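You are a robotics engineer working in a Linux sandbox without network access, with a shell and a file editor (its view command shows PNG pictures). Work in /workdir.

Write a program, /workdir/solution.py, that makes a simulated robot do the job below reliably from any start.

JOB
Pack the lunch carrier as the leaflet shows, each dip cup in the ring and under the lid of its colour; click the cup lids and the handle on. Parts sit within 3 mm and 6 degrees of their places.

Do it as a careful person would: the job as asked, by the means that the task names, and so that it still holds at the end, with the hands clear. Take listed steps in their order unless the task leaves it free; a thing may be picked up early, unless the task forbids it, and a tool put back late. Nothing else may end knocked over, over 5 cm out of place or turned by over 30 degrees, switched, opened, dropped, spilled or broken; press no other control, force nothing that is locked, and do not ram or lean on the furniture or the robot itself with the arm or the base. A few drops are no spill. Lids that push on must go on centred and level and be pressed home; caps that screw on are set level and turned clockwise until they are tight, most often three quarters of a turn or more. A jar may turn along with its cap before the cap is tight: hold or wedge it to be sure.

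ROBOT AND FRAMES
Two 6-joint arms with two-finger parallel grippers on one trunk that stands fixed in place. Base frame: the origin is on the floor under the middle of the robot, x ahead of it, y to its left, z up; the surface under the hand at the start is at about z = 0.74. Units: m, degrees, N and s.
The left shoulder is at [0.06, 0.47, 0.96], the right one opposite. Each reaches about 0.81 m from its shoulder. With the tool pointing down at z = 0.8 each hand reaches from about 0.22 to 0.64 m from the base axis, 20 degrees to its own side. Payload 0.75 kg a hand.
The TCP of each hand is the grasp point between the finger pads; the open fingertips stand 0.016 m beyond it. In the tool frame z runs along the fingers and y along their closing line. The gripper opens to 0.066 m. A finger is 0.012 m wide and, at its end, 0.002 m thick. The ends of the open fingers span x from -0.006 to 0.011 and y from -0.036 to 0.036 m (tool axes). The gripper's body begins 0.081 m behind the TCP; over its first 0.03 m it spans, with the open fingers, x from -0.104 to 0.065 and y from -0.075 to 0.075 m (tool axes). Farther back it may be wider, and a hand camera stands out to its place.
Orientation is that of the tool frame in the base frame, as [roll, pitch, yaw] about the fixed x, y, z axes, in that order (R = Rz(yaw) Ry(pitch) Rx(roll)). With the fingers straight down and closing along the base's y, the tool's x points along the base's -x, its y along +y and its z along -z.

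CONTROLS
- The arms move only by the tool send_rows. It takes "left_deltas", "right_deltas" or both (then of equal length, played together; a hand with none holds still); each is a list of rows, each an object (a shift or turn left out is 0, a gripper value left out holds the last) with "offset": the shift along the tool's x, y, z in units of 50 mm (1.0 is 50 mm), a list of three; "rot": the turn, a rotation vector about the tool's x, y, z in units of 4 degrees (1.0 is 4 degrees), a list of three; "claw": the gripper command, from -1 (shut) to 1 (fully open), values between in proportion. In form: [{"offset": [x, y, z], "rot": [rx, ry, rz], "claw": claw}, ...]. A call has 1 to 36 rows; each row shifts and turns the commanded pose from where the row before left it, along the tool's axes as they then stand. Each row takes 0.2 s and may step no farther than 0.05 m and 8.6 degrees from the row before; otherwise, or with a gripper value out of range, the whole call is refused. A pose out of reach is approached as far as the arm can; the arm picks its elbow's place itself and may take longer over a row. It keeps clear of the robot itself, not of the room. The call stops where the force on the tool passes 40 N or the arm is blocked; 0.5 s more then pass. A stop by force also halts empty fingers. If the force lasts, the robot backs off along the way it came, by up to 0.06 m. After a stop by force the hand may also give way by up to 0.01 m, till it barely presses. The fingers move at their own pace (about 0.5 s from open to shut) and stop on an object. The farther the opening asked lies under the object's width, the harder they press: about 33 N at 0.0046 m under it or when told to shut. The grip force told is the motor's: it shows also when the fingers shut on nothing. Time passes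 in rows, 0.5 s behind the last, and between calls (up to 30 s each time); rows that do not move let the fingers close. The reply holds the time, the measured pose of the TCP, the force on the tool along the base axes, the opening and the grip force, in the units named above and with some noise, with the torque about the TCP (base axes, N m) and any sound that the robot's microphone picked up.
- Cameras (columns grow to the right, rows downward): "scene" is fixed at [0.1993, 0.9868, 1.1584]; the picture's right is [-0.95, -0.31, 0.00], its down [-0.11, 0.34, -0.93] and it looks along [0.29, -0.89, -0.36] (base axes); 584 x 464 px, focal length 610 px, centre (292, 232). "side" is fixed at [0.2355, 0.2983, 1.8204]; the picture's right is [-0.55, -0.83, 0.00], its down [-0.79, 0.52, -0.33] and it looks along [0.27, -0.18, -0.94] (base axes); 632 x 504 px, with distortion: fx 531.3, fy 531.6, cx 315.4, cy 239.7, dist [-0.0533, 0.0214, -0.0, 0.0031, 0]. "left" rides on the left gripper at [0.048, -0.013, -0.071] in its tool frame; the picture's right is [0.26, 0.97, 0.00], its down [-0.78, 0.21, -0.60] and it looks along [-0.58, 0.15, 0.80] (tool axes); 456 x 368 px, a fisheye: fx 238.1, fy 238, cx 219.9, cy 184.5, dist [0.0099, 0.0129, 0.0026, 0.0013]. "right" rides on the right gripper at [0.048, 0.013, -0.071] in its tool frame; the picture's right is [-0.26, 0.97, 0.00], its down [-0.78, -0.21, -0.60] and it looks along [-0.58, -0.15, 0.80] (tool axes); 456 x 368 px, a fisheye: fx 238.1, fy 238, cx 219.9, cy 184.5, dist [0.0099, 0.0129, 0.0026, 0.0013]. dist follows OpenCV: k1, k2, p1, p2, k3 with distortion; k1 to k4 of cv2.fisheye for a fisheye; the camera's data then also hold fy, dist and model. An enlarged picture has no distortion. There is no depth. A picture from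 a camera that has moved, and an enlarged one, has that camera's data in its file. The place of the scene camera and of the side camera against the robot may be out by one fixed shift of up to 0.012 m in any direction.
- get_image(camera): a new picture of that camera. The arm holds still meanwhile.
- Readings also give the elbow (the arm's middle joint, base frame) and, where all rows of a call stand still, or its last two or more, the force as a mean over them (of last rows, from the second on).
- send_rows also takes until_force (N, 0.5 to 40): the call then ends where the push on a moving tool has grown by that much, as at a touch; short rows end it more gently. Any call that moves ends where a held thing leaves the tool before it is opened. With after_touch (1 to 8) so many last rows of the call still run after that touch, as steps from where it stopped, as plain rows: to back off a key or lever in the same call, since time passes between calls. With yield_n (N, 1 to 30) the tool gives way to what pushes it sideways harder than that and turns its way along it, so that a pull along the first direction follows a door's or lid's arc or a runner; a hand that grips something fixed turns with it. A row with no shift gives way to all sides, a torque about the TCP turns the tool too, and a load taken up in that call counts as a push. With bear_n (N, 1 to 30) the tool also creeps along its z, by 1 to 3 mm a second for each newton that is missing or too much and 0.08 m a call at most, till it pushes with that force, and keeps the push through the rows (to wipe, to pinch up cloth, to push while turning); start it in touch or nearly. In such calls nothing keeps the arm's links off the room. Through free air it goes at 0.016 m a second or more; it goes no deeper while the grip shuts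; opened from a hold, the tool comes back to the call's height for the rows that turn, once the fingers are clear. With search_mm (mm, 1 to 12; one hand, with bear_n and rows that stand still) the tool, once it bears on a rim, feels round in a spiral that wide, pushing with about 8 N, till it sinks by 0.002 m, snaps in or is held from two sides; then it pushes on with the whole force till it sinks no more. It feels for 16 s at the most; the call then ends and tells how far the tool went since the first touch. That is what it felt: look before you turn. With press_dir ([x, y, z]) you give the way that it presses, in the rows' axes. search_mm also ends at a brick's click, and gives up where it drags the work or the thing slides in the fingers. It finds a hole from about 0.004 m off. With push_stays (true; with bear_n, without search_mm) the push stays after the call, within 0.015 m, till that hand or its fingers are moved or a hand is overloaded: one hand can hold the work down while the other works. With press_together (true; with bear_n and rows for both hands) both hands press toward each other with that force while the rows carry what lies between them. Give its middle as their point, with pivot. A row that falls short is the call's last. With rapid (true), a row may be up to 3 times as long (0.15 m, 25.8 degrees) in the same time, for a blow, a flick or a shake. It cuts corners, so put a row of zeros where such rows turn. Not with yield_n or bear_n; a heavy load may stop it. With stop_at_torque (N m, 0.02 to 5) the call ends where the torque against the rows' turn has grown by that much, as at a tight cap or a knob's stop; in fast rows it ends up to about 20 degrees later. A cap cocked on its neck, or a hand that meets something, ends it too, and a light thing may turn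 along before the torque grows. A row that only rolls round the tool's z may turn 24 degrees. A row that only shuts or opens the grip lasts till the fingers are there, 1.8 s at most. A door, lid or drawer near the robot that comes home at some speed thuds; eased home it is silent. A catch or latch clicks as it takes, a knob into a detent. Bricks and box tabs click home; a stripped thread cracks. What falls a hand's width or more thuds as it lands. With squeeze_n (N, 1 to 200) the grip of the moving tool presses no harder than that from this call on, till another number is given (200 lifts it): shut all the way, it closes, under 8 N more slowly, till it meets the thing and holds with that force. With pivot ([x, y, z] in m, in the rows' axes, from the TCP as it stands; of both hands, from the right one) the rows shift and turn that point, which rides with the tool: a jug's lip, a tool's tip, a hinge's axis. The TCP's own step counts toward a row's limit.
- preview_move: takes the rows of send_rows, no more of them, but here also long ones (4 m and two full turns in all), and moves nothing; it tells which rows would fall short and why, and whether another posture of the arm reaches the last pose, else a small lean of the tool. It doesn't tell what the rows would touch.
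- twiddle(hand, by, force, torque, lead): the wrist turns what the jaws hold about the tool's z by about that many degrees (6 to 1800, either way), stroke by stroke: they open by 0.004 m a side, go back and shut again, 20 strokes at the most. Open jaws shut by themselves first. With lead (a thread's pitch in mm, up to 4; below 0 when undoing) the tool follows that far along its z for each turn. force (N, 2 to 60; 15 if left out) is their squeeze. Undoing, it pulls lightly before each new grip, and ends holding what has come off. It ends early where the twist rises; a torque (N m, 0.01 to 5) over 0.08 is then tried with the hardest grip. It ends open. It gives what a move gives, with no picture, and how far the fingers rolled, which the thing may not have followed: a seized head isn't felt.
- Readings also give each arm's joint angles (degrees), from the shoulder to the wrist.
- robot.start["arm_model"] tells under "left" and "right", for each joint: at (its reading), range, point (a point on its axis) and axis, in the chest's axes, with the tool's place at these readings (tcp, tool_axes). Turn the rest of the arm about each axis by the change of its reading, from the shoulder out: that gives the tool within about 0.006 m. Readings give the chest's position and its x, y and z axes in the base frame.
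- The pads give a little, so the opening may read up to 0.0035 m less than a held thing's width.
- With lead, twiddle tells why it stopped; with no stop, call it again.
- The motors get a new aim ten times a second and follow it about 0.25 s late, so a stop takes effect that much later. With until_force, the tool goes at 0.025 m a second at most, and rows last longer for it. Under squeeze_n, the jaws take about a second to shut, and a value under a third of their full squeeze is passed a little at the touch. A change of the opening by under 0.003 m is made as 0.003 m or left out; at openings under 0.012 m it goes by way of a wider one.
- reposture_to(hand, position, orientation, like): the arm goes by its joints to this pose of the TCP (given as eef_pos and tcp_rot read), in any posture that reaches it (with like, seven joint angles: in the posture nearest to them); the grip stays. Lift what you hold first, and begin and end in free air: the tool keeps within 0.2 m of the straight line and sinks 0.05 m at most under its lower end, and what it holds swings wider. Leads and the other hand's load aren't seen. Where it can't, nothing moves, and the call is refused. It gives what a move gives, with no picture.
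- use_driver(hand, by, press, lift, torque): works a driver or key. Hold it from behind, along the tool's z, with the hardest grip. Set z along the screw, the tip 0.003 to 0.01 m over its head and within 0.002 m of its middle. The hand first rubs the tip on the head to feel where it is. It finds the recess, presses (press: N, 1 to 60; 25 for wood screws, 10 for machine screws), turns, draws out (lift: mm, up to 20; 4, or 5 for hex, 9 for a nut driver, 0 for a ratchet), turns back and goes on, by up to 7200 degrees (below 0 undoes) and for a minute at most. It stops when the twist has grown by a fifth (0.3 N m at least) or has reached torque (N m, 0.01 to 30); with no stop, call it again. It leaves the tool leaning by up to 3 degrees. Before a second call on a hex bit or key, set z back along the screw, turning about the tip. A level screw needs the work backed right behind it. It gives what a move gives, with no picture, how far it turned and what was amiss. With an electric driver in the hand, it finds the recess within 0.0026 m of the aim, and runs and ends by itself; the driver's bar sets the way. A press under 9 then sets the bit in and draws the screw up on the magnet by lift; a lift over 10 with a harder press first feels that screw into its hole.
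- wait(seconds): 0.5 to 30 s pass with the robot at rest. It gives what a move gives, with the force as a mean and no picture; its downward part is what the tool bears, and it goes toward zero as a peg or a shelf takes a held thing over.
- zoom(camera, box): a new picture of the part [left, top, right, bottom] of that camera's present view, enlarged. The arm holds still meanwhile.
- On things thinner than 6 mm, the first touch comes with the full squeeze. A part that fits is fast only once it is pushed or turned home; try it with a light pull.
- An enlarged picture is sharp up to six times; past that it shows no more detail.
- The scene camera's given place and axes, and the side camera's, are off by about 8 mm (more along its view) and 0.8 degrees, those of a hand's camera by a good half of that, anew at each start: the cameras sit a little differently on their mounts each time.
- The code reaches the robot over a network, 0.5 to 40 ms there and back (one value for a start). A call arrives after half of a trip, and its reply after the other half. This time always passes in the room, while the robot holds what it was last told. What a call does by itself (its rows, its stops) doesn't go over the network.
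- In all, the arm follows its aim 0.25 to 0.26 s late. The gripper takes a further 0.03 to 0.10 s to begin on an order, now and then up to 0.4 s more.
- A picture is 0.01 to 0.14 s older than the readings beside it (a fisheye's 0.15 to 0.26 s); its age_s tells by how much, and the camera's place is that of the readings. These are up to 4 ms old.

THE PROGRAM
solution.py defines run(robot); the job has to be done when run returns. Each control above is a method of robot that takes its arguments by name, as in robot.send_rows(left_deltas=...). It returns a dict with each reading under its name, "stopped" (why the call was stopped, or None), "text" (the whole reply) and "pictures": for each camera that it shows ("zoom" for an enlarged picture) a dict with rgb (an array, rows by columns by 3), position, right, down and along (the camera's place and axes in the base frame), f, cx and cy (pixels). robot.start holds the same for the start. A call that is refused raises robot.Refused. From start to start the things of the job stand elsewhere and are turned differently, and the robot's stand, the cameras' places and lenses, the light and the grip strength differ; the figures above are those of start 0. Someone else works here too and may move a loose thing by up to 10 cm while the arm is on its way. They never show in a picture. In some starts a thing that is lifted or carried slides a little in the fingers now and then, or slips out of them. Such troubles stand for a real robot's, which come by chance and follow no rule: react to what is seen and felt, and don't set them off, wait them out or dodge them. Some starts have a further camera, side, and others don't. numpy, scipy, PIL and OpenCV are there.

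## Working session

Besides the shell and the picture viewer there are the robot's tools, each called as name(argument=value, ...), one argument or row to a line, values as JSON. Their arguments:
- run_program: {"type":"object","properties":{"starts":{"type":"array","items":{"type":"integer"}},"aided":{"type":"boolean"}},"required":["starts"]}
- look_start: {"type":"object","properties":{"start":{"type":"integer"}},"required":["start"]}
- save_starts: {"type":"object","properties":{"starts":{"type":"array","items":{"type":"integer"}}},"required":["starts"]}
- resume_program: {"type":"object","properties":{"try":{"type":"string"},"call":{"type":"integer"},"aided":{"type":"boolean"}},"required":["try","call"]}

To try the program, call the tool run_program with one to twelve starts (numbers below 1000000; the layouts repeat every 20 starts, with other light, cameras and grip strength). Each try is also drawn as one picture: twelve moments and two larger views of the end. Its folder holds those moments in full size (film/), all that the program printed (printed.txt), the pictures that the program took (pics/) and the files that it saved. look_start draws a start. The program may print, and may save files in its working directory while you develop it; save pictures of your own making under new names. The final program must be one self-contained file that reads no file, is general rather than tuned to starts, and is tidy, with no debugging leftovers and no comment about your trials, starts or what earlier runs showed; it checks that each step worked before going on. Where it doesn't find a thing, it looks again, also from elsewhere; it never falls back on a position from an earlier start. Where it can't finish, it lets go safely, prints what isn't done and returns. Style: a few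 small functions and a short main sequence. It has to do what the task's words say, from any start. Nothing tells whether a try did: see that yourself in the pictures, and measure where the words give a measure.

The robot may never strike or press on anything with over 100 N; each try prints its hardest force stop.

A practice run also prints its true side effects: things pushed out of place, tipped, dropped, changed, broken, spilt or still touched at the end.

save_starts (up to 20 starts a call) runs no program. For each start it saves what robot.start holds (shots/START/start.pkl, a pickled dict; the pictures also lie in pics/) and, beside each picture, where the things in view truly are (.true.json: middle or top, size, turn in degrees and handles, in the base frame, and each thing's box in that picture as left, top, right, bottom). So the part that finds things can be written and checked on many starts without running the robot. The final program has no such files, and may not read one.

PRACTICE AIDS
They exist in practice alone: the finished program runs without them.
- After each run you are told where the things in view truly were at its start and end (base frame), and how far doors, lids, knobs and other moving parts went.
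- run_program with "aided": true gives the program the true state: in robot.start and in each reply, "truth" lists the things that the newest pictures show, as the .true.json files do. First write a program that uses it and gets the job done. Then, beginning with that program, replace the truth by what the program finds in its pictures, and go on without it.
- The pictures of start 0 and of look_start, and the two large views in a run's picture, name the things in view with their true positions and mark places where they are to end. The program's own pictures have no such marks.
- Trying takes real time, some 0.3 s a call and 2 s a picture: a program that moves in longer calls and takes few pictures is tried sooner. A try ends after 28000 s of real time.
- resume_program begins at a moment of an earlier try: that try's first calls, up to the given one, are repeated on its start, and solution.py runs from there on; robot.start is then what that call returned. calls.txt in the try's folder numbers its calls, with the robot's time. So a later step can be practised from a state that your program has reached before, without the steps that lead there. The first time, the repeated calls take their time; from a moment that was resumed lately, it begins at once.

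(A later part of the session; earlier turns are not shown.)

View /tmp/m.png

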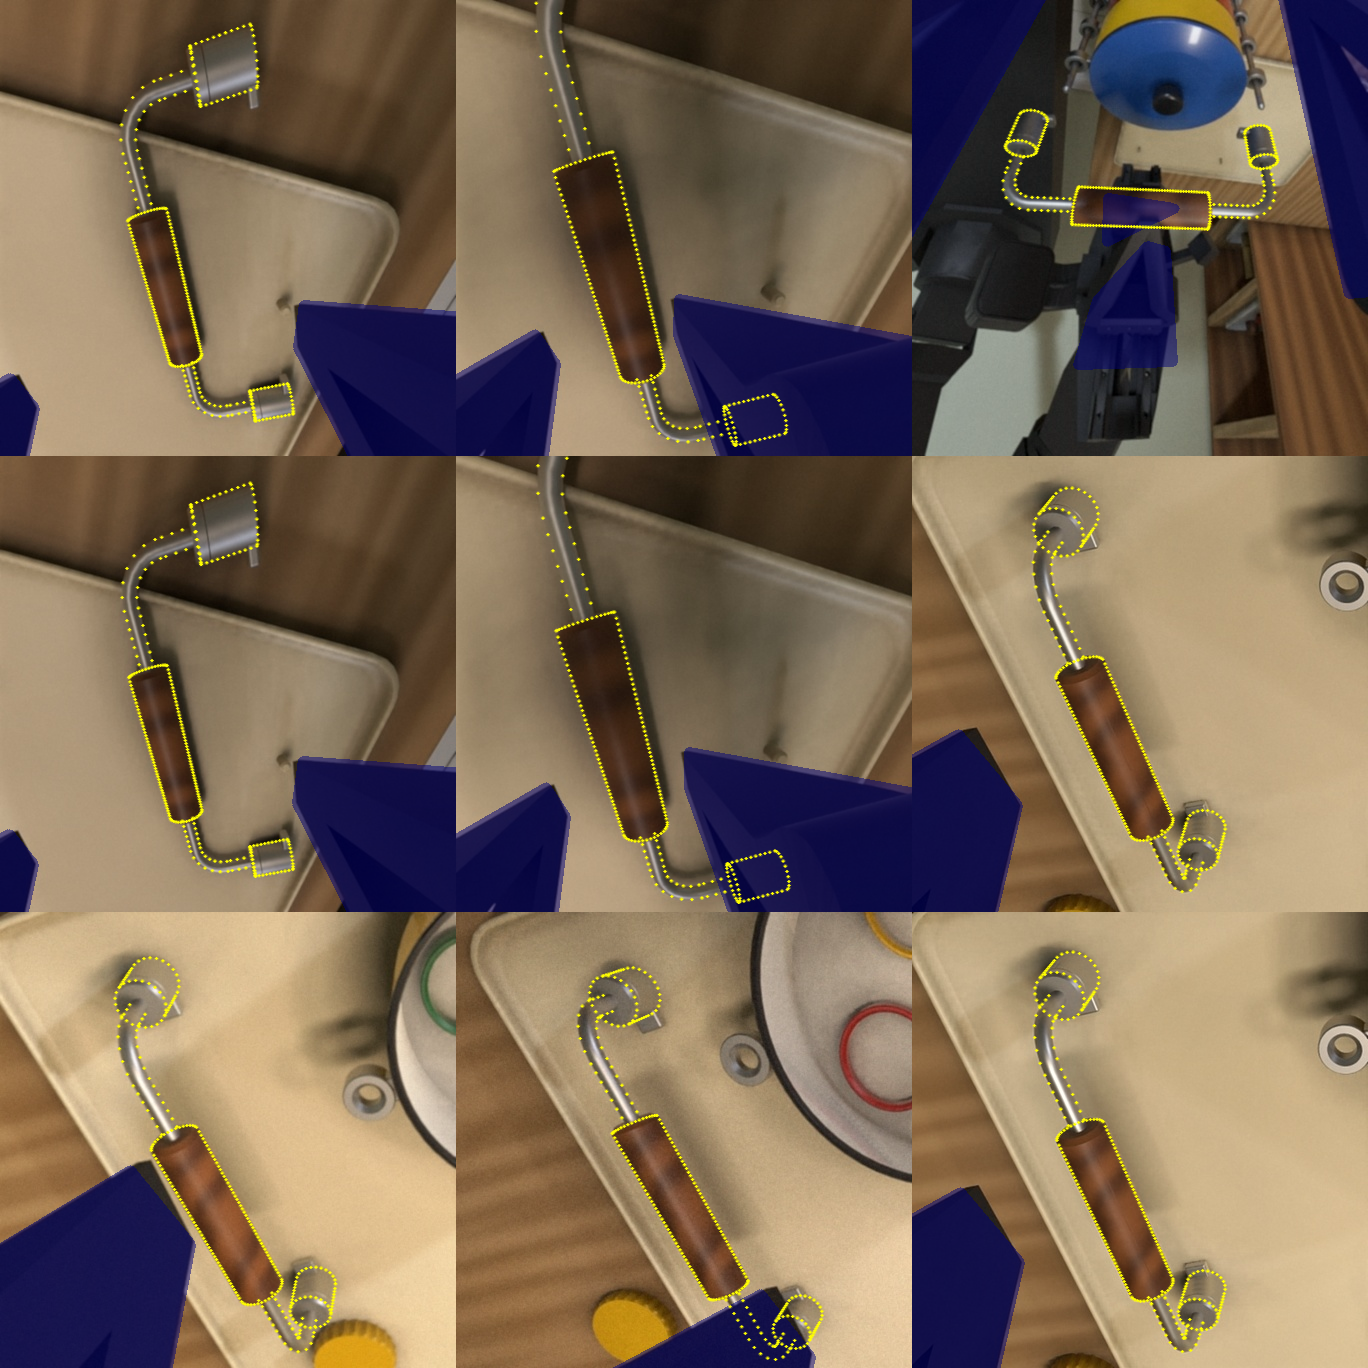

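```bash
cd /workdir/dev; cat a_geom.py b_shapes.py c_view.py
```

```text
"""Pack the lunch carrier.

Every part is found by fitting its outline to the edges in the hand cameras' pictures. It is then
picked up, brought into line over its place while a camera watches both, lowered, and checked.
"""
from contextlib import suppress
from dataclasses import dataclass
from functools import partial
from itertools import product

import cv2
import numpy as np
from numpy.linalg import inv, norm
from scipy.spatial import cKDTree
from scipy.spatial.transform import Rotation

TABLE, TRAY = 0.74, 0.744                   # heights of the table top and of a tray's floor
POST, POST_TOP = 0.076, 0.168               # a post's distance from the frame's middle; its height
BASE, TIN_HEIGHT, RIM = 0.006, 0.05, 0.0626
TIN_FLOOR, RING, RING_CIRCLE = 0.007, 0.0074, 0.0337
TIP = np.array([0.0034, 0, 0.016])          # between the fingertips, in the tool frame
OPEN = 0.066
UP = np.array([0, 0, 1.0])
DOWN = np.diag([-1.0, 1, -1, 1])            # tool pointing down, closing along y


class Failed(Exception):
    """A step did not work."""


class Lost(Failed):
    """The carrier is not seen where it stood."""


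# ---------------------------------------------------------------- geometry

def shift(x=0.0, y=0.0, z=0.0):
    T = np.eye(4)
    T[:3, 3] = x, y, z
    return T


def turn(x=0.0, y=0.0, z=0.0):
    """The pose turned by a rotation vector in degrees."""
    T = np.eye(4)
    T[:3, :3] = cv2.Rodrigues(np.radians([x, y, z]))[0]
    return T


def angles(T):
    """The rotation vector of a pose, in degrees."""
    return Rotation.from_matrix(T[:3, :3]).as_rotvec(degrees=True)


def turn_about(point, vector):
    return shift(*point) @ turn(*vector) @ shift(*-np.asarray(point))


def apply(T, points):
    return np.asarray(points) @ T[:3, :3].T + T[:3, 3]


def unit(v):
    return v / (norm(v, axis=-1, keepdims=True) + 1e-12)


def heading(v):
    return np.degrees(np.arctan2(v[1], v[0]))


def wrap(angle, period=360):
    return (angle + period / 2) % period - period / 2


def lean(T):
    """The rotation vector, in degrees, that would stand a pose upright."""
    return np.degrees(np.cross(T[:3, 2], UP))


# ---------------------------------------------------------------- outlines
# An outline takes the eye's place in the part's frame and gives the edges seen from there, as
# pieces (points, directions along the edge, directions out of the part, kind of contrast).

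def circle(radius, z, count, x=0.0):
    a = (np.arange(count) + 0.5) * 2 * np.pi / count
    out = np.c_[np.cos(a), np.sin(a), 0 * a]
    return out * radius + [x, 0, z], np.cross(UP, out), out


def segment(a, b, count, out):
    a, b = np.array(a, float), np.array(b, float)
    points = a + np.outer((np.arange(count) + 1) / (count + 1), b - a)
    return points, np.tile(unit(b - a), (count, 1)), np.tile(out, (count, 1))


def tube(points, along, radius, eye, kind):
    out = unit(np.cross(along, points - eye))
    return [(points + s * radius * out, along, s * out, kind) for s in (-1, 1)]


def cylinder(a, b, radius, eye, kind, count, ends=(0, 1), inner=False):
    """A cylinder's silhouette; with inner, also the edge between its side and its visible end."""
    a, b = np.array(a, float), np.array(b, float)
    axis = unit(b - a)
    side = eye - a - (eye - a) @ axis * axis
    front, across, limb = unit(side), np.cross(axis, unit(side)), radius / max(radius, norm(side))
    pieces = []
    for s in (-1, 1) if limb < 0.8 else ():
        out = front * limb + s * across * np.sqrt(1 - limb ** 2)
        steps = max(2, int(count * norm(b - a) / (2 * np.pi * max(radius, 0.008))))
        pieces.append((*segment(a + radius * out, b + radius * out, steps, out), kind))
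    ring = circle(1, 0, count)[0]
    out, facing = ring[:, :2] @ [front, across], ring[:, 0] > limb
    for middle, up in [((a, -axis), (b, axis))[i] for i in ends]:
        capped = (eye - middle) @ up > 0
        for seen, contrast in (facing != capped, kind), (facing & capped & inner, 'any'):
            pieces.append((middle + radius * out[seen], np.cross(axis, out[seen]), out[seen] + up, contrast))
    return pieces


def only(pieces, test):
    masks = [test(piece[0]) for piece in pieces]
    return [(p[m], along[m], out[m], kind) for (p, along, out, kind), m in zip(pieces, masks)]


def clear_of(eye, radius, low, high, solid=True):
    """A test for points not hidden from the eye by an upright cylinder, or by its wall alone."""
    def test(points):
        ray = points[:, None] + unit(eye - points)[:, None] * np.linspace(0.001, 0.16, 80)[:, None]
        r = np.hypot(ray[..., 0], ray[..., 1])
        return ~((r < radius) & (solid | (r > radius - 0.005)) & (ray[..., 2] > low) & (ray[..., 2] < high)).any(1)
    return test


def placed(outline, T, eye):
    """An outline as seen in another frame, in which its part has the pose T."""
    R = T[:3, :3].T
    return [(apply(T, p), along @ R, out @ R, kind) for p, along, out, kind in outline(apply(inv(T), eye))]


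def finger_edges(gap, side, back=0.03):
    """A finger's outer and inner edge, each from its tip to so far back."""
    tips = np.array([[0.0083, 0.0019, 0.016], [-0.0015, 0, 0.016]])
    slopes = np.array([[0.204, 0.436, -1], [-0.347, 0.097, -1]])
    return (np.stack([tips, tips + back * slopes], 1) + [0, gap / 2, 0]) * [1, side, 1]


def fingers_outline(eye):
    pieces = []
    for s in -1, 1:
        outer, inner = finger_edges(OPEN, s)
        pieces += [(*segment(*outer, 20, (1, 0.3 * s, 0)), 'dark'), (*segment(*inner, 20, (-1, -s, 0)), 'dark'),
                   (*segment(outer[0] - [0, 0.0019 * s, 0], inner[0], 8, (0, -s, 1)), 'dark')]
    return pieces


def tray_outline(eye):
    corners = [(-0.17, -0.155), (0.17, -0.155), (0.17, 0.155), (-0.17, 0.155)]
    return [(*segment((*a, 0.013), (*b, 0.013), 24, (*np.add(a, b), 0)), 'pale')
            for a, b in zip(corners, corners[1:] + corners[:1])]


def posts_outline(eye):
    pieces = []
    for x in -POST, POST:
        pieces += cylinder((x, 0, BASE), (x, 0, POST_TOP - 0.002), 0.003, eye, 'any', 14, ends=())
        pieces.append((*circle(0.0015, POST_TOP, 8, x), 'any'))
    return pieces


def disc_outline(eye):
    return [(*circle(0.0655, BASE, 90), 'pale')]


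def frame_outline(eye):
    pieces = only(disc_outline(eye), lambda p: abs(p[:, 1]) > 0.012)
    for s in -1, 1:
        corners = np.array([(0.066, -0.01, BASE), (0.085, -0.01, BASE), (0.085, 0.01, BASE), (0.066, 0.01, BASE)])
        corners[:, 0] *= s
        pieces += [(*segment(a, b, 6, np.cross(b - a, UP)), 'any') for a, b in zip(corners, corners[1:])]
    return pieces + posts_outline(eye)


def rim_outline(eye):
    return tube(*circle(RIM, 0.0486, 100)[:2], 0.0015, eye, 'dark')


def tin_outline(colour, eye):
    ears = []
    for x in -POST, POST:
        ears += cylinder((x, 0, 0.0334), (x, 0, 0.0424), 0.00925, eye, 'any', 24, inner=True)
        ears.append((*circle(0.006, 0.0424, 16, x), 'any'))
    wall = cylinder((0, 0, 0.0045), (0, 0, 0.046), 0.0636, eye, colour, 60, ends=(0,))
    return rim_outline(eye) + only(ears, clear_of(eye, 0.064, 0, TIN_HEIGHT)) + wall


def ring_outline(colour, eye):
    points, along, out = circle(0.01796, 0.0064, 48)
    foot = only([(*circle(0.0206, 0, 48), colour)], lambda p: p @ eye > 0.0103 * norm(eye[:2]) + 0.0004)
    return [(*circle(0.0206, RING, 48), colour), (points, along, -out, colour)] + foot


def cup_outline(colour, eye):
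    return cylinder((0, 0, 0.0008), (0, 0, 0.026), 0.01685, eye, colour, 60)


def cup_top_outline(colour, eye):
    return only(cup_outline(colour, eye), lambda p: p[:, 2] > 0.012) + only([(*circle(0.0165, 0.027, 60), 'any')], lambda p: p @ (eye * [1, 1, 0]) > 0)


def cap_outline(colour, eye):
    top = cylinder((0, 0, 0), (0, 0, 0.0105), 0.0188, eye, colour, 60, ends=(1,), inner=True)[-2:]
    return top + cylinder((0, 0, 0.0003), (0, 0, 0.009), 0.0197, eye, colour, 60, ends=(0,))


def lid_outline(eye):
    return (cylinder((0, 0, 0.005), (0, 0, 0.0075), 0.064, eye, 'blue', 100)
            + cylinder((0, 0, 0.0215), (0, 0, 0.0294), 0.0119, eye, 'dark', 30))


def handle_outline(eye):
    pieces = cylinder((-0.034, 0, 0.053), (0.034, 0, 0.053), 0.0089, eye, 'wood', 36)
    bend = np.linspace(0, np.pi / 2, 7)
    wire = np.r_[np.linspace((0.038, 0, 0.053), (0.057, 0, 0.053), 6),
                 np.c_[0.0605 + 0.0155 * np.sin(bend), 0 * bend, 0.0375 + 0.0155 * np.cos(bend)],
                 np.linspace((POST, 0, 0.034), (POST, 0, 0.026), 3)]
    for s in -1, 1:
        points = wire * [s, 1, 1]
        pieces += tube(points, unit(np.gradient(points, axis=0)), 0.0025, eye, 'any')
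        pieces += cylinder((s * POST, 0, 0), (s * POST, 0, 0.0213), 0.0088, eye, 'any', 24, inner=True)
    return pieces


# ---------------------------------------------------------------- pictures

# Hue, its tolerance, and the chroma of a clear patch, in the plane of log(R / G) and log(G / B).
PAINTS = {'red': (3, 15, 0.45), 'wood': (24, 20, 0.45), 'yellow': (76, 17, 0.68), 'green': (140, 40, 0.12),
          'blue': (240, 30, 0.3), 'pale': (235, 180, 0)}


class View:
    """A picture with its camera's pose, to which outlines are fitted."""

    def __init__(self, picture, pose):
        self.picture, self.pose = picture, pose
        colour = np.log(cv2.GaussianBlur(np.float32(picture['rgb']), (0, 0), 0.8) + 30)
        chroma = colour[..., 0] - colour[..., 1] + 1j * (colour[..., 1] - colour[..., 2])
        self.free = np.ones(chroma.shape, np.uint8)
        self.layers, self.paint = {'any': colour, 'dark': -1.7 * colour.max(2)}, {}
        for kind, (hue, tolerance, _) in PAINTS.items():
            turned = chroma * np.exp(-1j * np.radians(hue))
            self.layers[kind] = np.float32(2.5 * turned.real)
            self.paint[kind] = np.float32(abs(turned) * (abs(np.angle(turned, deg=True)) <= tolerance))

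    def project(self, points):
        p, local = self.picture, (np.asarray(points) - self.pose[:3, 3]) @ self.pose[:3, :3]
        scale = 1 / np.maximum(local[..., 2], 1e-3)
        if p.get('model') == 'fisheye':
            r = np.hypot(local[..., 0], local[..., 1]) + 1e-12
            angle = np.arctan2(r, local[..., 2])
            scale = angle * np.polyval([*p['dist'][::-1], 1], angle ** 2) / r
        return local[..., :2] * scale[..., None] * [p['f'], p.get('fy', p['f'])] + [p['cx'] - 0.5, p['cy'] - 0.5]

    def hide(self, points):
        """Leave out the part of the picture that these points span."""
        hull = cv2.convexHull(np.int32(np.clip(self.project(points), -9000, 9000)))
        cv2.fillConvexPoly(self.free, hull, 0)
        cv2.polylines(self.free, [hull], True, 0, 7)

    @staticmethod
    def sample(image, pixels):
        """An image at an array (rows, columns, 2) of pixels, always with an axis for channels."""
        pixels = np.float32(np.clip(pixels, -9000, 9000))
        mode = cv2.BORDER_CONSTANT if image.dtype == np.uint8 else cv2.BORDER_REPLICATE
        return cv2.remap(image, pixels, None, cv2.INTER_LINEAR, borderMode=mode).reshape(*pixels.shape[:2], -1)

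    def sees(self, points):
        return self.sample(self.free, self.project(points)[None])[0, :, 0] > 0

    def trace(self, outline, T):
        """For each kind of contrast: the outline's points, their pixels and their outward normals."""
        pieces = placed(outline, T, self.pose[:3, 3])
        for kind in dict.fromkeys(piece[3] for piece in pieces if len(piece[0])):
            points, along, out = (np.concatenate([p[i] for p in pieces if p[3] == kind]) for i in range(3))
            pixels = self.project(points)
            normals = unit(self.project(points + 1e-4 * along) - pixels)[:, ::-1] * [1, -1]
            normals *= np.sign(((self.project(points + 1e-4 * unit(out)) - pixels) * normals).sum(1))[:, None]
            yield kind, points, pixels, normals

    def patches(self, colour, z):
        """The middles of the patches of a paint, taken to lie at this height over the table."""
        grid = np.stack(np.meshgrid(np.arange(0.2, 0.8, 0.002), np.arange(-0.6, 0.8, 0.002), z), -1)[:, :, 0]
        mask = self.sample(self.free * (self.paint[colour] > PAINTS[colour][2]), self.project(grid))
        _, _, stats, middles = cv2.connectedComponentsWithStats(mask)
        return [grid[round(row), round(column)] for (column, row), area in zip(middles[1:], stats[1:, 4]) if area > 25]

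    def painted(self, points, colour, chroma=0.08):
        """The share of these points at which the picture has the hue of a paint."""
        return np.mean(self.sample(self.paint[colour] * self.free, self.project(points)[None]) > chroma)

    def across(self, point):
        """Two directions across the view at a point, and the size of a pixel there."""
        ways = np.linalg.svd([point - self.pose[:3, 3]])[2][1:]
        return ways, 1e-3 / norm(self.project(point + 1e-3 * ways) - self.project(point), axis=1).mean()

    def search(self, outline, poses, span, fineness=14, level=False):
        """Of these poses, each moved by up to span across the view or level, the one best on edges."""
        across, pixel = self.across(poses[0][:3, 3])
        blur = max(1.2, span / pixel / fineness)
        steps = np.linspace(-span, span, 2 * int(span / (1.3 * blur * pixel) + 0.5) + 1)
        moves = np.stack(np.meshgrid(steps, steps), -1).reshape(-1, 2) @ (np.eye(2, 3) if level else across)
        slopes, best = {}, (-1, poses[0])
        for T in poses:
            score, count = 0, 0
            for kind, points, _, normals in self.trace(outline, T):
                if kind not in slopes:
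                    soft = cv2.GaussianBlur(self.layers[kind], (0, 0), blur)
                    slopes[kind] = [cv2.Sobel(soft, cv2.CV_32F, *d, scale=blur / 8) for d in ((1, 0), (0, 1))]
                at = self.project(points + moves[:, None])
                gx, gy = (self.sample(g, at) for g in slopes[kind])
                slope = gx * normals[:, :1] + gy * normals[:, 1:]
                slope = (slope ** 2).sum(2) if kind == 'any' else np.minimum(slope[..., 0], 0) ** 2
                skew = ((gx * normals[:, 1:] - gy * normals[:, :1]) ** 2).sum(2)
                free = self.sample(self.free, at)[..., 0] > 0
                score = score + np.where(free, slope / (slope + 0.04 ** 2 + 6 * skew), 0.2).sum(1)
                count += len(points)
            if score.max() / count > best[0]:
                best = score.max() / count, shift(*moves[score.argmax()]) @ T
        return best[1], blur, best[0]

    def edges(self, kind, pixels, normals, reach):
        """Along each normal: where edges lie, how clear they are, and whether the point is in view."""
        steps = np.arange(-reach, reach + 1.0)
        line = pixels[:, None] + normals[:, None] * steps[:, None]
        a, b, c = (self.sample(self.layers[kind], line + k * normals[:, None, ::-1] * [1, -1]) for k in (-1.5, 0, 1.5))
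        slope = np.gradient(a + b + c, axis=1) / 3
        slope = norm(slope, axis=2) if kind == 'any' else -slope[..., 0]
        before, here, after = slope[:, :-2], slope[:, 1:-1], slope[:, 2:]
        free = self.sample(self.free, line)[..., 0] > 0
        skew = 0.8 * norm(c - a, axis=2)[:, 1:-1]
        weight = (here > np.maximum(before, 0)) * (here >= after) * here ** 2 / (here ** 2 + 0.05 ** 2 + skew ** 2)
        offset = steps[1:-1] + np.clip(0.5 * (before - after) / np.minimum(before - 2 * here + after, -1e-9), -0.5, 0.5)
        return offset, weight * free[:, 1:-1], free[:, reach]

    def fit(self, outline, T, blur, slack):
        """Draw the outline on to the nearest edges, ever more finely.

        slack: how far the pose may be out (m along the axes, degrees about them).
        Gives the pose, the share of the outline in view that lies on edges, and the covariance.
        """
        first, prior = T, 1 / np.r_[slack[:3], np.radians(slack[3:])] ** 2
        finest = max(0.7, 0.00025 / self.across(T[:3, 3])[1])
        for width in [*np.geomspace(max(2 * blur, finest), finest, 9), finest]:
            traced = list(self.trace(outline, T))
            points, pixels, normals = (np.concatenate([t[i] for t in traced]) for i in (1, 2, 3))
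            found = [self.edges(kind, px, n, int(3 * width + 3)) for kind, _, px, n in traced]
            offset, weight, seen = map(np.concatenate, zip(*found))
            G = np.stack([((self.project(points + 1e-5 * e) - pixels) * normals).sum(1) / 1e-5 for e in np.eye(3)], 1)
            J, step = np.c_[G, np.cross(points - T[:3, 3], G)], np.zeros(6)
            gone = np.r_[T[:3, 3] - first[:3, 3], np.radians(angles(T @ inv(first)))]
            for _ in range(4):
                pull = weight * np.exp(-0.5 * ((offset - (J @ step)[:, None]) / width) ** 2)
                match = pull.sum(1) / (pull.sum(1) + 0.15)
                target = (pull * offset).sum(1) / (pull.sum(1) + 1e-12)
                weighted = J.T * match / (2 * width) ** 2
                covariance = inv(weighted @ J + np.diag(prior))
                step = covariance @ (weighted @ target - prior * gone)
            T = shift(*step[:3]) @ turn_about(T[:3, 3], np.degrees(step[3:])) @ T
        return T, (match * seen).sum() / max(seen.sum(), 0.4 * len(seen)), covariance

    def locate(self, outline, poses, span, tilt=4.0):
        T, blur, _ = self.search(outline, poses, span)
        return self.fit(outline, T, blur + 0.5, (0.015, 0.015, 0.015, tilt, tilt, 5))

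    def refine(self, outline, T, slack):
        """Correct a pose that is nearly known, from as much of the outline as is in view."""
        return self.fit(outline, T, slack / self.across(T[:3, 3])[1] / 2, (slack, slack, slack, 0.5, 0.5, 1))
```

```bash
cd /workdir/dev; cat d_arm.py e_world.py
```

```text
# ---------------------------------------------------------------- arms

UPPER, FORE, HAND = 0.3058, 0.3, 0.2
CRUISE = 1.02
WRIST_TO_TOOL = turn(y=-90) @ DOWN


def eased(steps):
    """Shares of a way from 0 to 1, with a gentle start and end and no step over 1 / steps."""
    share = np.linspace(0, 1, int(1.3 * steps) + 2)
    return share - 0.3 * np.sin(2 * np.pi * share) / (2 * np.pi)


def camera_pose(picture):
    T = shift(*picture['position'])
    T[:3, :3] = Rotation.from_matrix(np.transpose([picture[k] for k in ('right', 'down', 'along')])).as_matrix()
    return T


class Arm:
    """One arm. It learns how its tool truly leans and by how many degrees each joint trails its command."""

    def __init__(self, robot, side):
        self.robot, self.side = robot, side
        self.shoulder = np.array(robot.start['arm_model'][side]['point'][1]) + robot.start['chest position']
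        self.clicks, self.bias = 0, 0
        self.take(robot.start)
        self.wide = View(robot.start['pictures'][side], np.eye(4))
        self.camera = self.told_camera = inv(self.read) @ camera_pose(self.wide.picture)
        self.camera[:3, 3] = 0.0481, np.copysign(0.0128, self.camera[1, 3]), -0.071
        self.bias = (self.read - camera_pose(self.wide.picture) @ inv(self.camera))[:3, 3]     # of readings against pictures
        self.take(robot.start)
        self.command = None                 # the pose last commanded, when it is known
        self.offsets, self.doubt = np.zeros(7), np.diag([2, 2, 2, 1.5, 2, 0.5, 0.5]) ** 2
        self.sag, self.friction = np.array([[0, 1.25, -0.6, 0, 0.35, 0], [0.15, 0.95, 0.5, 0.15, 0.25, 0.2]])
        self.finger_fit = 0.7
        self.load = self.held = None        # the name of the part in the fingers; its pose in the tool frame

    def take(self, reply):
        self.read = shift(*np.subtract(reply[self.side + '_eef_pos'], self.bias))
        self.read[:3, :3] = Rotation.from_euler('xyz', reply[self.side + '_tcp_rot'], degrees=True).as_matrix()
        self.gap, self.force = reply[self.side + '_finger_gap'], np.array(reply[self.side + '_wrist_force'])
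        self.reply = reply
        self.clicks += sum(reply['text'].count(word) for word in ('snap', 'click'))

    def wrist(self, T):
        return T[:3, 3] - HAND * T[:3, 2] - self.shoulder

    def joints(self, T):
        """The joint angles for a pose, in degrees: waist, shoulder, elbow and the wrist's three."""
        w = self.wrist(T)
        d = np.clip(norm(w), 0.05, UPPER + FORE - 1e-6)
        lift = np.degrees(np.arcsin(w[2] / norm(w)) + np.arccos((UPPER ** 2 + d ** 2 - FORE ** 2) / (2 * UPPER * d)))
        bend = np.degrees(np.arccos((d ** 2 - UPPER ** 2 - FORE ** 2) / (2 * UPPER * FORE)))
        M = inv(turn(z=heading(w)) @ turn(y=bend - lift)) @ T @ inv(WRIST_TO_TOOL)
        pitch = np.degrees(np.arccos(np.clip(M[0, 0], -1, 1)))
        return np.array([heading(w), lift, bend, heading((-M[2, 0], M[1, 0])), pitch, heading((M[0, 2], M[0, 1]))])

    def forward(self, q):
        return (shift(*self.shoulder) @ turn(z=q[0]) @ turn(y=-q[1]) @ shift(UPPER) @ turn(y=q[2]) @ shift(FORE)
                @ turn(x=q[3]) @ turn(y=q[4]) @ shift(HAND) @ turn(x=q[5]) @ WRIST_TO_TOOL)

    def reaches(self, T, stretch=0.594):
        T = self.as_read(T)
        q = self.joints(T)
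        return 0.2 < norm(self.wrist(T)) < stretch and q[1] > 12 and abs(q[3]) < 150 and 15 < q[4] < 122 and abs(q[5]) < 165

    def drawn_in(self, T, stretch):
        """The pose, moved towards the shoulder as far as needed to keep it within this stretch."""
        w = self.wrist(T)
        excess = max(0, norm(w[:2]) - np.sqrt(stretch ** 2 - w[2] ** 2))
        return shift(*-excess * unit(w[:2])) @ T

    def error_axes(self, T):
        """The axes about which the offsets of the joints and of the camera's mount turn the tool."""
        q = self.joints(T)
        forearm = turn(z=q[0]) @ turn(y=q[2] - q[1])
        return np.c_[UP, forearm[:3, 1], forearm[:3, 0], (forearm @ turn(x=q[3]))[:3, 1], T[:3, 2], T[:3, :2]]

    def as_read(self, T):
        return turn_about(T[:3, 3], -self.error_axes(T) @ self.offsets) @ T

    @property
    def pose(self):
        """Where the tool is thought to be."""
        return turn_about(self.read[:3, 3], self.error_axes(self.read) @ self.offsets) @ self.read

    def learn(self, T, covariance, square=False):
        """Improve the offsets from a thing seen at T that stands upright, or also square to the robot.

        Gives the pose of the thing, corrected.
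        """
        axes, n = self.error_axes(self.read), 3 if square else 2
        misses = (lean(T) - heading(T[:, 0]) * UP)[:n]
        noise = np.degrees(1) ** 2 * covariance[3:3 + n, 3:3 + n] + 0.3 ** 2 * np.eye(n)
        self.doubt = self.doubt + 0.15 ** 2 * np.eye(7)
        gain = self.doubt @ axes[:n].T @ inv(axes[:n] @ self.doubt @ axes[:n].T + noise)
        self.offsets = self.offsets + gain @ misses
        self.doubt = self.doubt - gain @ axes[:n] @ self.doubt
        return turn_about(self.read[:3, 3], axes @ gain @ misses) @ T

    def anchor(self):
        """Command the arm outright to stay where it is, so that the steps which follow start from a known pose."""
        self.command = self.forward(self.joints(self.read) + self.sag)
        with suppress(self.robot.Refused):
            self.take(self.robot.reposture_to(
                hand=self.side, position=self.command[:3, 3].tolist(), like=self.reply[self.side + '_joint angles'],
                orientation=Rotation.from_matrix(self.command[:3, :3]).as_euler('xyz', degrees=True).tolist()))

    def send(self, poses):
        """Command a series of poses, with more between them where a step is too long for one row."""
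        rows = []
        for T in poses:
            step, self.command = inv(self.command) @ T, T
            count = int(max(norm(step[:3, 3]) / 0.048, norm(angles(step)) / 8.4)) + 1
            for k in range(count):
                offset = step[:3, 3] @ turn(*angles(step) * k / count)[:3, :3]
                rows.append({'offset': (offset / count / 0.05).tolist(), 'rot': (angles(step) / count / 4).tolist()})
        for first in range(0, len(rows), 36):
            self.take(self.robot.send_rows(**{self.side + '_deltas': rows[first:first + 36]}))
            if self.reply['stopped'] or 'out of reach' in self.reply['text']:
                self.command = None
                raise Failed(f"the {self.side} arm stopped: {self.reply['stopped'] or 'out of reach'}")

    def straight(self, goal, spin, stride):
        """The joint angles along the straight way to a pose, turning about the vertical by spin."""
        start = self.read
        way, rest = goal[:3, 3] - start[:3, 3], angles(inv(turn(z=spin) @ start) @ goal)
        poses = [shift(*s * way) @ turn_about(start[:3, 3], s * spin * UP) @ start @ turn(*s * rest)
                 for s in eased(max(norm(way) / stride, (abs(spin) + norm(rest)) / 7))]
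        return np.array([self.joints(self.drawn_in(T, 0.6)) for T in poses])

    def path(self, goal, stride):
        """The joint angles on the way to a pose: straight if the wrist can follow, or else joint by joint."""
        spin = wrap(2 * heading(Rotation.from_matrix((goal @ inv(self.read))[:3, :3]).as_quat()[:1:-1]))
        ways = [self.straight(goal, s, stride) for s in (spin, spin - np.copysign(360, spin))]
        first, change = ways[0][0], ways[0][-1] - ways[0][0]
        ways = [q for q in ways if q[:, 4].max() < 124 and abs(q[:, [3, 5]]).max() < 175 and abs(np.diff(q, axis=0)).max() < 20]
        return min(ways, key=len, default=first + np.outer(eased(abs(change).max() / 4), change))

    def move(self, T, stride=0.04, adapt=True):
        """Go straight to a pose, each joint commanded as far beyond it as it will trail.

        adapt: take what is missing at the end as sag; not for moves that may end on something.
        """
        if self.command is None:
            self.anchor()
        path = self.path(self.as_read(T), stride)
        poses, side = [], np.zeros(6)
        for q, change in zip(path[1:], np.diff(path, axis=0)):
            side = np.where(abs(change) > 0.04, np.sign(change), side)
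            poses.append(self.forward(q + self.sag + side * self.friction))
        self.send(poses + [poses[-1]])
        miss = adapt * np.clip(wrap(path[-1] - self.joints(self.read)), -0.8, 0.8)
        self.sag, self.friction = self.sag + 0.4 * miss, np.maximum(0.05, self.friction + 0.2 * side * miss)

    def above(self, T):
        """A pose over this one, at a height that clears everything."""
        return self.drawn_in(shift(z=max(0, CRUISE - T[2, 3])) @ T, 0.585)

    def travel(self, T):
        """Go up, across and down to a pose."""
        for end in self.pose, T:
            if end[2, 3] < CRUISE - 0.02:
                self.move(self.above(end))
        self.move(T)

    def park(self):
        T = shift(0.3, np.copysign(0.38, self.shoulder[1]), 1.05) @ DOWN
        if norm(self.read[:3, 3] - T[:3, 3]) > 0.02:
            self.travel(T)

    def stir(self, angle):
        """Circle twice from the wrist, so that a part which bears on a rim slips into place."""
        wrist = self.wrist(self.command) + self.shoulder
        self.send([turn_about(wrist, turn(z=36 * k)[:3, 0] * angle * min(1, k / 4, (28 - k) / 4)) @ self.command
                   for k in range(1, 29)])

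    def grip(self, gap, **options):
        claw = float(np.clip(2 * gap / OPEN - 1, -1, 1))
        self.take(self.robot.send_rows(**{self.side + '_deltas': [{'claw': claw}]}, **options))

    def look(self, points=None, margin=0.0):
        """A picture by the hand's camera: the whole one, or enlarged about these points."""
        if points is None:
            picture = self.robot.get_image(camera=self.side)['pictures'][self.side]
        else:
            local = apply(inv(self.pose @ self.camera), points)
            pixels, size = self.wide.project(local), self.wide.free.shape[::-1]
            border = margin * self.wide.picture['f'] / norm(local, axis=1).mean()
            low = np.clip(pixels.min(0) - border, 0, np.subtract(size, 60))
            high = np.clip(pixels.max(0) + border, low + 60, size)
            picture = self.robot.zoom(camera=self.side, box=[int(k) for k in (*low, *high)])['pictures']['zoom']
        self.read = camera_pose(picture) @ inv(self.told_camera)
        view = View(picture, self.pose @ self.camera)
        self.hide_fingers(view)
        return view

    def hide_fingers(self, view):
        for s in -1, 1:
            edges = np.concatenate([finger_edges(self.gap, s, back) for back in (0.02, 0.04, 0.07)]).reshape(-1, 3)
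            view.hide(apply(self.pose, np.r_[edges, [[-0.03, s * (self.gap / 2 + 0.035), -0.05]]]))

    def find_fingers(self):
        """Correct the camera's place on the hand by where it sees the open fingers."""
        view = self.look(apply(self.pose, [[0.02, -0.06, -0.014], [-0.03, 0.06, -0.014], [0.025, 0, 0.016]]))
        view.pose, view.free[:] = self.told_camera, 1
        towards = unit(TIP - self.told_camera[:3, 3])
        guesses = [shift(*d * towards) for d in np.arange(-0.016, 0.017, 0.002)]
        T, blur, _ = view.search(fingers_outline, guesses, 0.012)
        T, quality, _ = view.fit(fingers_outline, T, blur, (0.01, 0.01, 0.01, 0.3, 0.3, 0.3))
        if quality > self.finger_fit:
            self.finger_fit, self.camera = quality, inv(T) @ self.told_camera


# ---------------------------------------------------------------- the parts

def pinch(point, yaw=0, tilt=0):
    """The tool with its fingertips at a point, leaning towards its camera's side by tilt."""
    return shift(*point) @ turn(z=yaw) @ turn(y=-tilt) @ DOWN @ shift(*-TIP)


@dataclass
class Part:
    outline: callable
    radius: float = 0.0
    colour: str = None
    paint: tuple = (0, 0)           # radius and height of a circle on which the colour shows
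    key: callable = None            # a round piece of the outline, for a quick search
    grasps: list = None             # poses of the tool in the part's frame
    width: float = 0.0              # between the fingers
    squeeze: float = 200
    symmetry: int = 15              # a turn by so many degrees leaves it the same
    distance: float = 0.15          # of the camera, for a close look


COLOURS = 'red', 'yellow', 'green'
LYING = shift(z=0.0095) @ turn(x=90) @ shift(z=-0.053)          # the handle on its side
TILTS = 0, 12, 24, 36
POST_GRASPS = [pinch((POST, 0, 0.128), side + a, tilt) for side in (90, -90) for a in (0, -30, 30) for tilt in TILTS]
RIM_GRASPS = [turn(z=a) @ pinch((0, 0.063, 0.033), side, tilt)
              for a in (0, -20, 20, -40, 40) for side in (0, 180) for tilt in TILTS]
BAR_GRASPS = [turn_about(0.053 * UP, (roll, 0, 0)) @ pinch((0, 0, 0.046), side)
              for roll in (0, -15, 15, -30, 30, -45, 45, -90, 90) for side in (0, 180)]
PARTS = {
    'left tray': Part(tray_outline),
    'right tray': Part(tray_outline),
    'frame': Part(frame_outline, 0.07, None, (0, 0.06), disc_outline, POST_GRASPS, 0.006, 200, 180, 0.27),
    'lid': Part(lid_outline, 0.064, 'blue', (0.045, 0.01), None, [pinch(0.02 * UP, 0, tilt) for tilt in (*TILTS, 45)],
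                0.024, distance=0.2),
    'handle': Part(handle_outline, 0.085, 'wood', (0.003, 0.053), None, BAR_GRASPS, 0.018, 200, 180, 0.22),
}
for c in 'blue', 'red', 'yellow':
    PARTS[c + ' tin'] = Part(partial(tin_outline, c), 0.07, c, (0.0636, 0.025), rim_outline, RIM_GRASPS, 0.003, 200, 180, 0.23)
for c in COLOURS:
    PARTS[c + ' cup'] = Part(partial(cup_outline, c), 0.017, c, (0.0168, 0.018), None,
                             [pinch(0.014 * UP, 0, tilt) for tilt in TILTS[1:]], 0.0337, 10)
    PARTS[c + ' cap'] = Part(partial(cap_outline, c), 0.02, c, (0.01, 0.0105), None,
                             [pinch(0.002 * UP, 0, tilt) for tilt in TILTS], 0.039, 20)
LOOSE = list(PARTS)
PARTS.update({c + ' ring': Part(partial(ring_outline, c), 0.021, c, (0.0193, RING)) for c in COLOURS})


def outline_points(outline, T, eye=UP * 9):
    return np.concatenate([piece[0] for piece in placed(outline, T, eye)])


def turned(name, T):
    """The poses that a part at T may equally be said to have."""
    return [T @ turn(z=a) for a in range(0, 360, PARTS[name].symmetry)]


def stood(T):
    """The pose made upright, about a point a little above its foot."""
    return turn_about(apply(T, 0.025 * UP), lean(T)) @ T


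# ---------------------------------------------------------------- finding the parts

LOOKOUTS = {'left': [(0.34, 0.26), (0.46, 0.3), (0.56, 0.36), (0.36, 0.08), (0.34, 0.52), (0.48, 0.56), (0.48, 0.16)],
            'right': [(0.34, -0.1), (0.46, -0.15), (0.55, -0.25), (0.32, -0.3), (0.44, -0.36), (0.28, 0.02)]}


def guesses(view, name):
    """The poses at which a part may lie in a wide picture, the likeliest first."""
    part, found = PARTS[name], []
    floor = TRAY if part.colour else TABLE
    if part.colour and not part.key:
        rests, yaws = ([np.eye(4), LYING, turn(z=180) @ LYING], range(0, 180, 6)) if name == 'handle' else ([np.eye(4)], [0])
        for rest in rests:
            for x, y, _ in view.patches(part.colour, floor + apply(rest, part.paint[1] * UP)[2]):
                poses = [shift(x, y, floor) @ turn(z=a) @ rest for a in yaws]
                found.append(view.search(part.outline, poses, 0.008 if name == 'handle' else 0.016, level=True))
    else:
        spots = np.array([(x, y, floor) for x in np.arange(0.28, 0.7, 0.1) for y in np.arange(-0.4, 0.7, 0.1)])
        for spot in spots[view.sees(spots)]:
            T, _, score = view.search(part.key or part.outline, [shift(*spot)], 0.06, 25 if part.key else 10, True)
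            if score > 0.3:
                poses = [T @ turn(z=a) for a in (range(0, 180, 5) if part.key else range(-8, 9, 2))]
                found.append(view.search(part.outline, poses, 0.003 if part.key else 0.02, 4, True))
    distinct = []
    for T, _, score in sorted(found, key=lambda f: -f[2]):
        if score > 0.3 and all(norm(T[:2, 3] - other[:2, 3]) > 0.02 for other in distinct):
            distinct.append(T)
    return distinct


def has_colour(view, name, T):
    part = PARTS[name]
    if not part.colour:
        return True
    points = apply(T, circle(*part.paint, 60)[0])
    return view.painted(points[np.argsort(norm(points - view.pose[:3, 3], axis=1))[:12]], part.colour) > 0.55


def examine(arm, name, T, span, identify=False):
    """Look closely at a resting part expected within span of T. Gives its pose, or None."""
    part = PARTS[name]
    view = arm.look(outline_points(part.outline, T), span + 0.004)
    seen, quality, covariance = view.locate(part.outline, [T], span)
    shown = view.sees(outline_points(part.outline, seen, view.pose[:3, 3])).mean()
    if quality < (0.5 if name == 'handle' else 0.62) or shown < 0.6 or abs(seen[2, 3] - T[2, 3]) > 0.015:
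        return None
    if identify and not has_colour(view, name, seen):
        return None
    if part.key or 'tray' in name:
        seen = arm.learn(seen, covariance, 'tray' in name)
    return seen if name == 'handle' else stood(seen)


class Bench:
    """The two arms, and where the parts were last seen."""

    def __init__(self, robot):
        self.left, self.right = self.arms = Arm(robot, 'left'), Arm(robot, 'right')
        self.places, self.stack = {}, {}

    def other(self, arm):
        return self.right if arm is self.left else self.left

    def restack(self, F):
        """Note a new pose of the frame, and with it of all that is packed."""
        self.places.update({name: F @ T for name, T in self.stack.items()})

    def taken(self, T):
        """Whether a known part already stands at this place."""
        return any(norm(T[:2, 3] - place[:2, 3]) < 0.8 * PARTS[name].radius
                   for name, place in self.places.items() if name != 'handle')

    def scan(self, arm, names):
        """Look for these parts from where the arm is."""
        if arm.finger_fit < 0.8:
            arm.find_fingers()
        wide = arm.look()
        if len(self.stack) > 1:
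            wide.hide(np.concatenate([outline_points(PARTS[name].outline, self.places[name]) for name in self.stack]))
        for name in names:
            wide.pose = arm.pose @ arm.camera
            if 'tray' in name:
                tried = [T for T in guesses(wide, name) if (T[1, 3] > 0.1) == name.startswith('left')]
            else:
                tried = [T for T in guesses(wide, name) if not self.taken(T)]
            for T in tried[:3]:
                seen = examine(arm, name, T, 0.006, identify=True)
                if seen is not None:
                    ray = seen[:3, 3] - wide.pose[:3, 3]
                    self.places[name] = shift(*ray * (T - seen)[2, 3] / ray[2]) @ seen      # resting, along the line of sight
                    break

    def find(self, arm, names):
        """Look for these parts from one place after another, till all are found."""
        self.other(arm).park()
        for x, y in LOOKOUTS[arm.side]:
            missing = [name for name in names if name not in self.places]
            if missing or arm.finger_fit < 0.8:
                arm.travel(shift(x, y, 1.05) @ DOWN)
                self.scan(arm, missing)

    def survey(self):
        left = ['left tray', 'frame', 'blue tin', 'red tin', 'red cap'] + [c + ' cup' for c in COLOURS]
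        self.find(self.left, left)
        self.find(self.right, [name for name in LOOSE if name not in left])

    def locate(self, name):
        for arm in self.arms if name not in self.places else ():
            self.find(arm, [name])
        if name not in self.places:
            raise Failed(f'the {name} was not found')
        return self.places[name]
```

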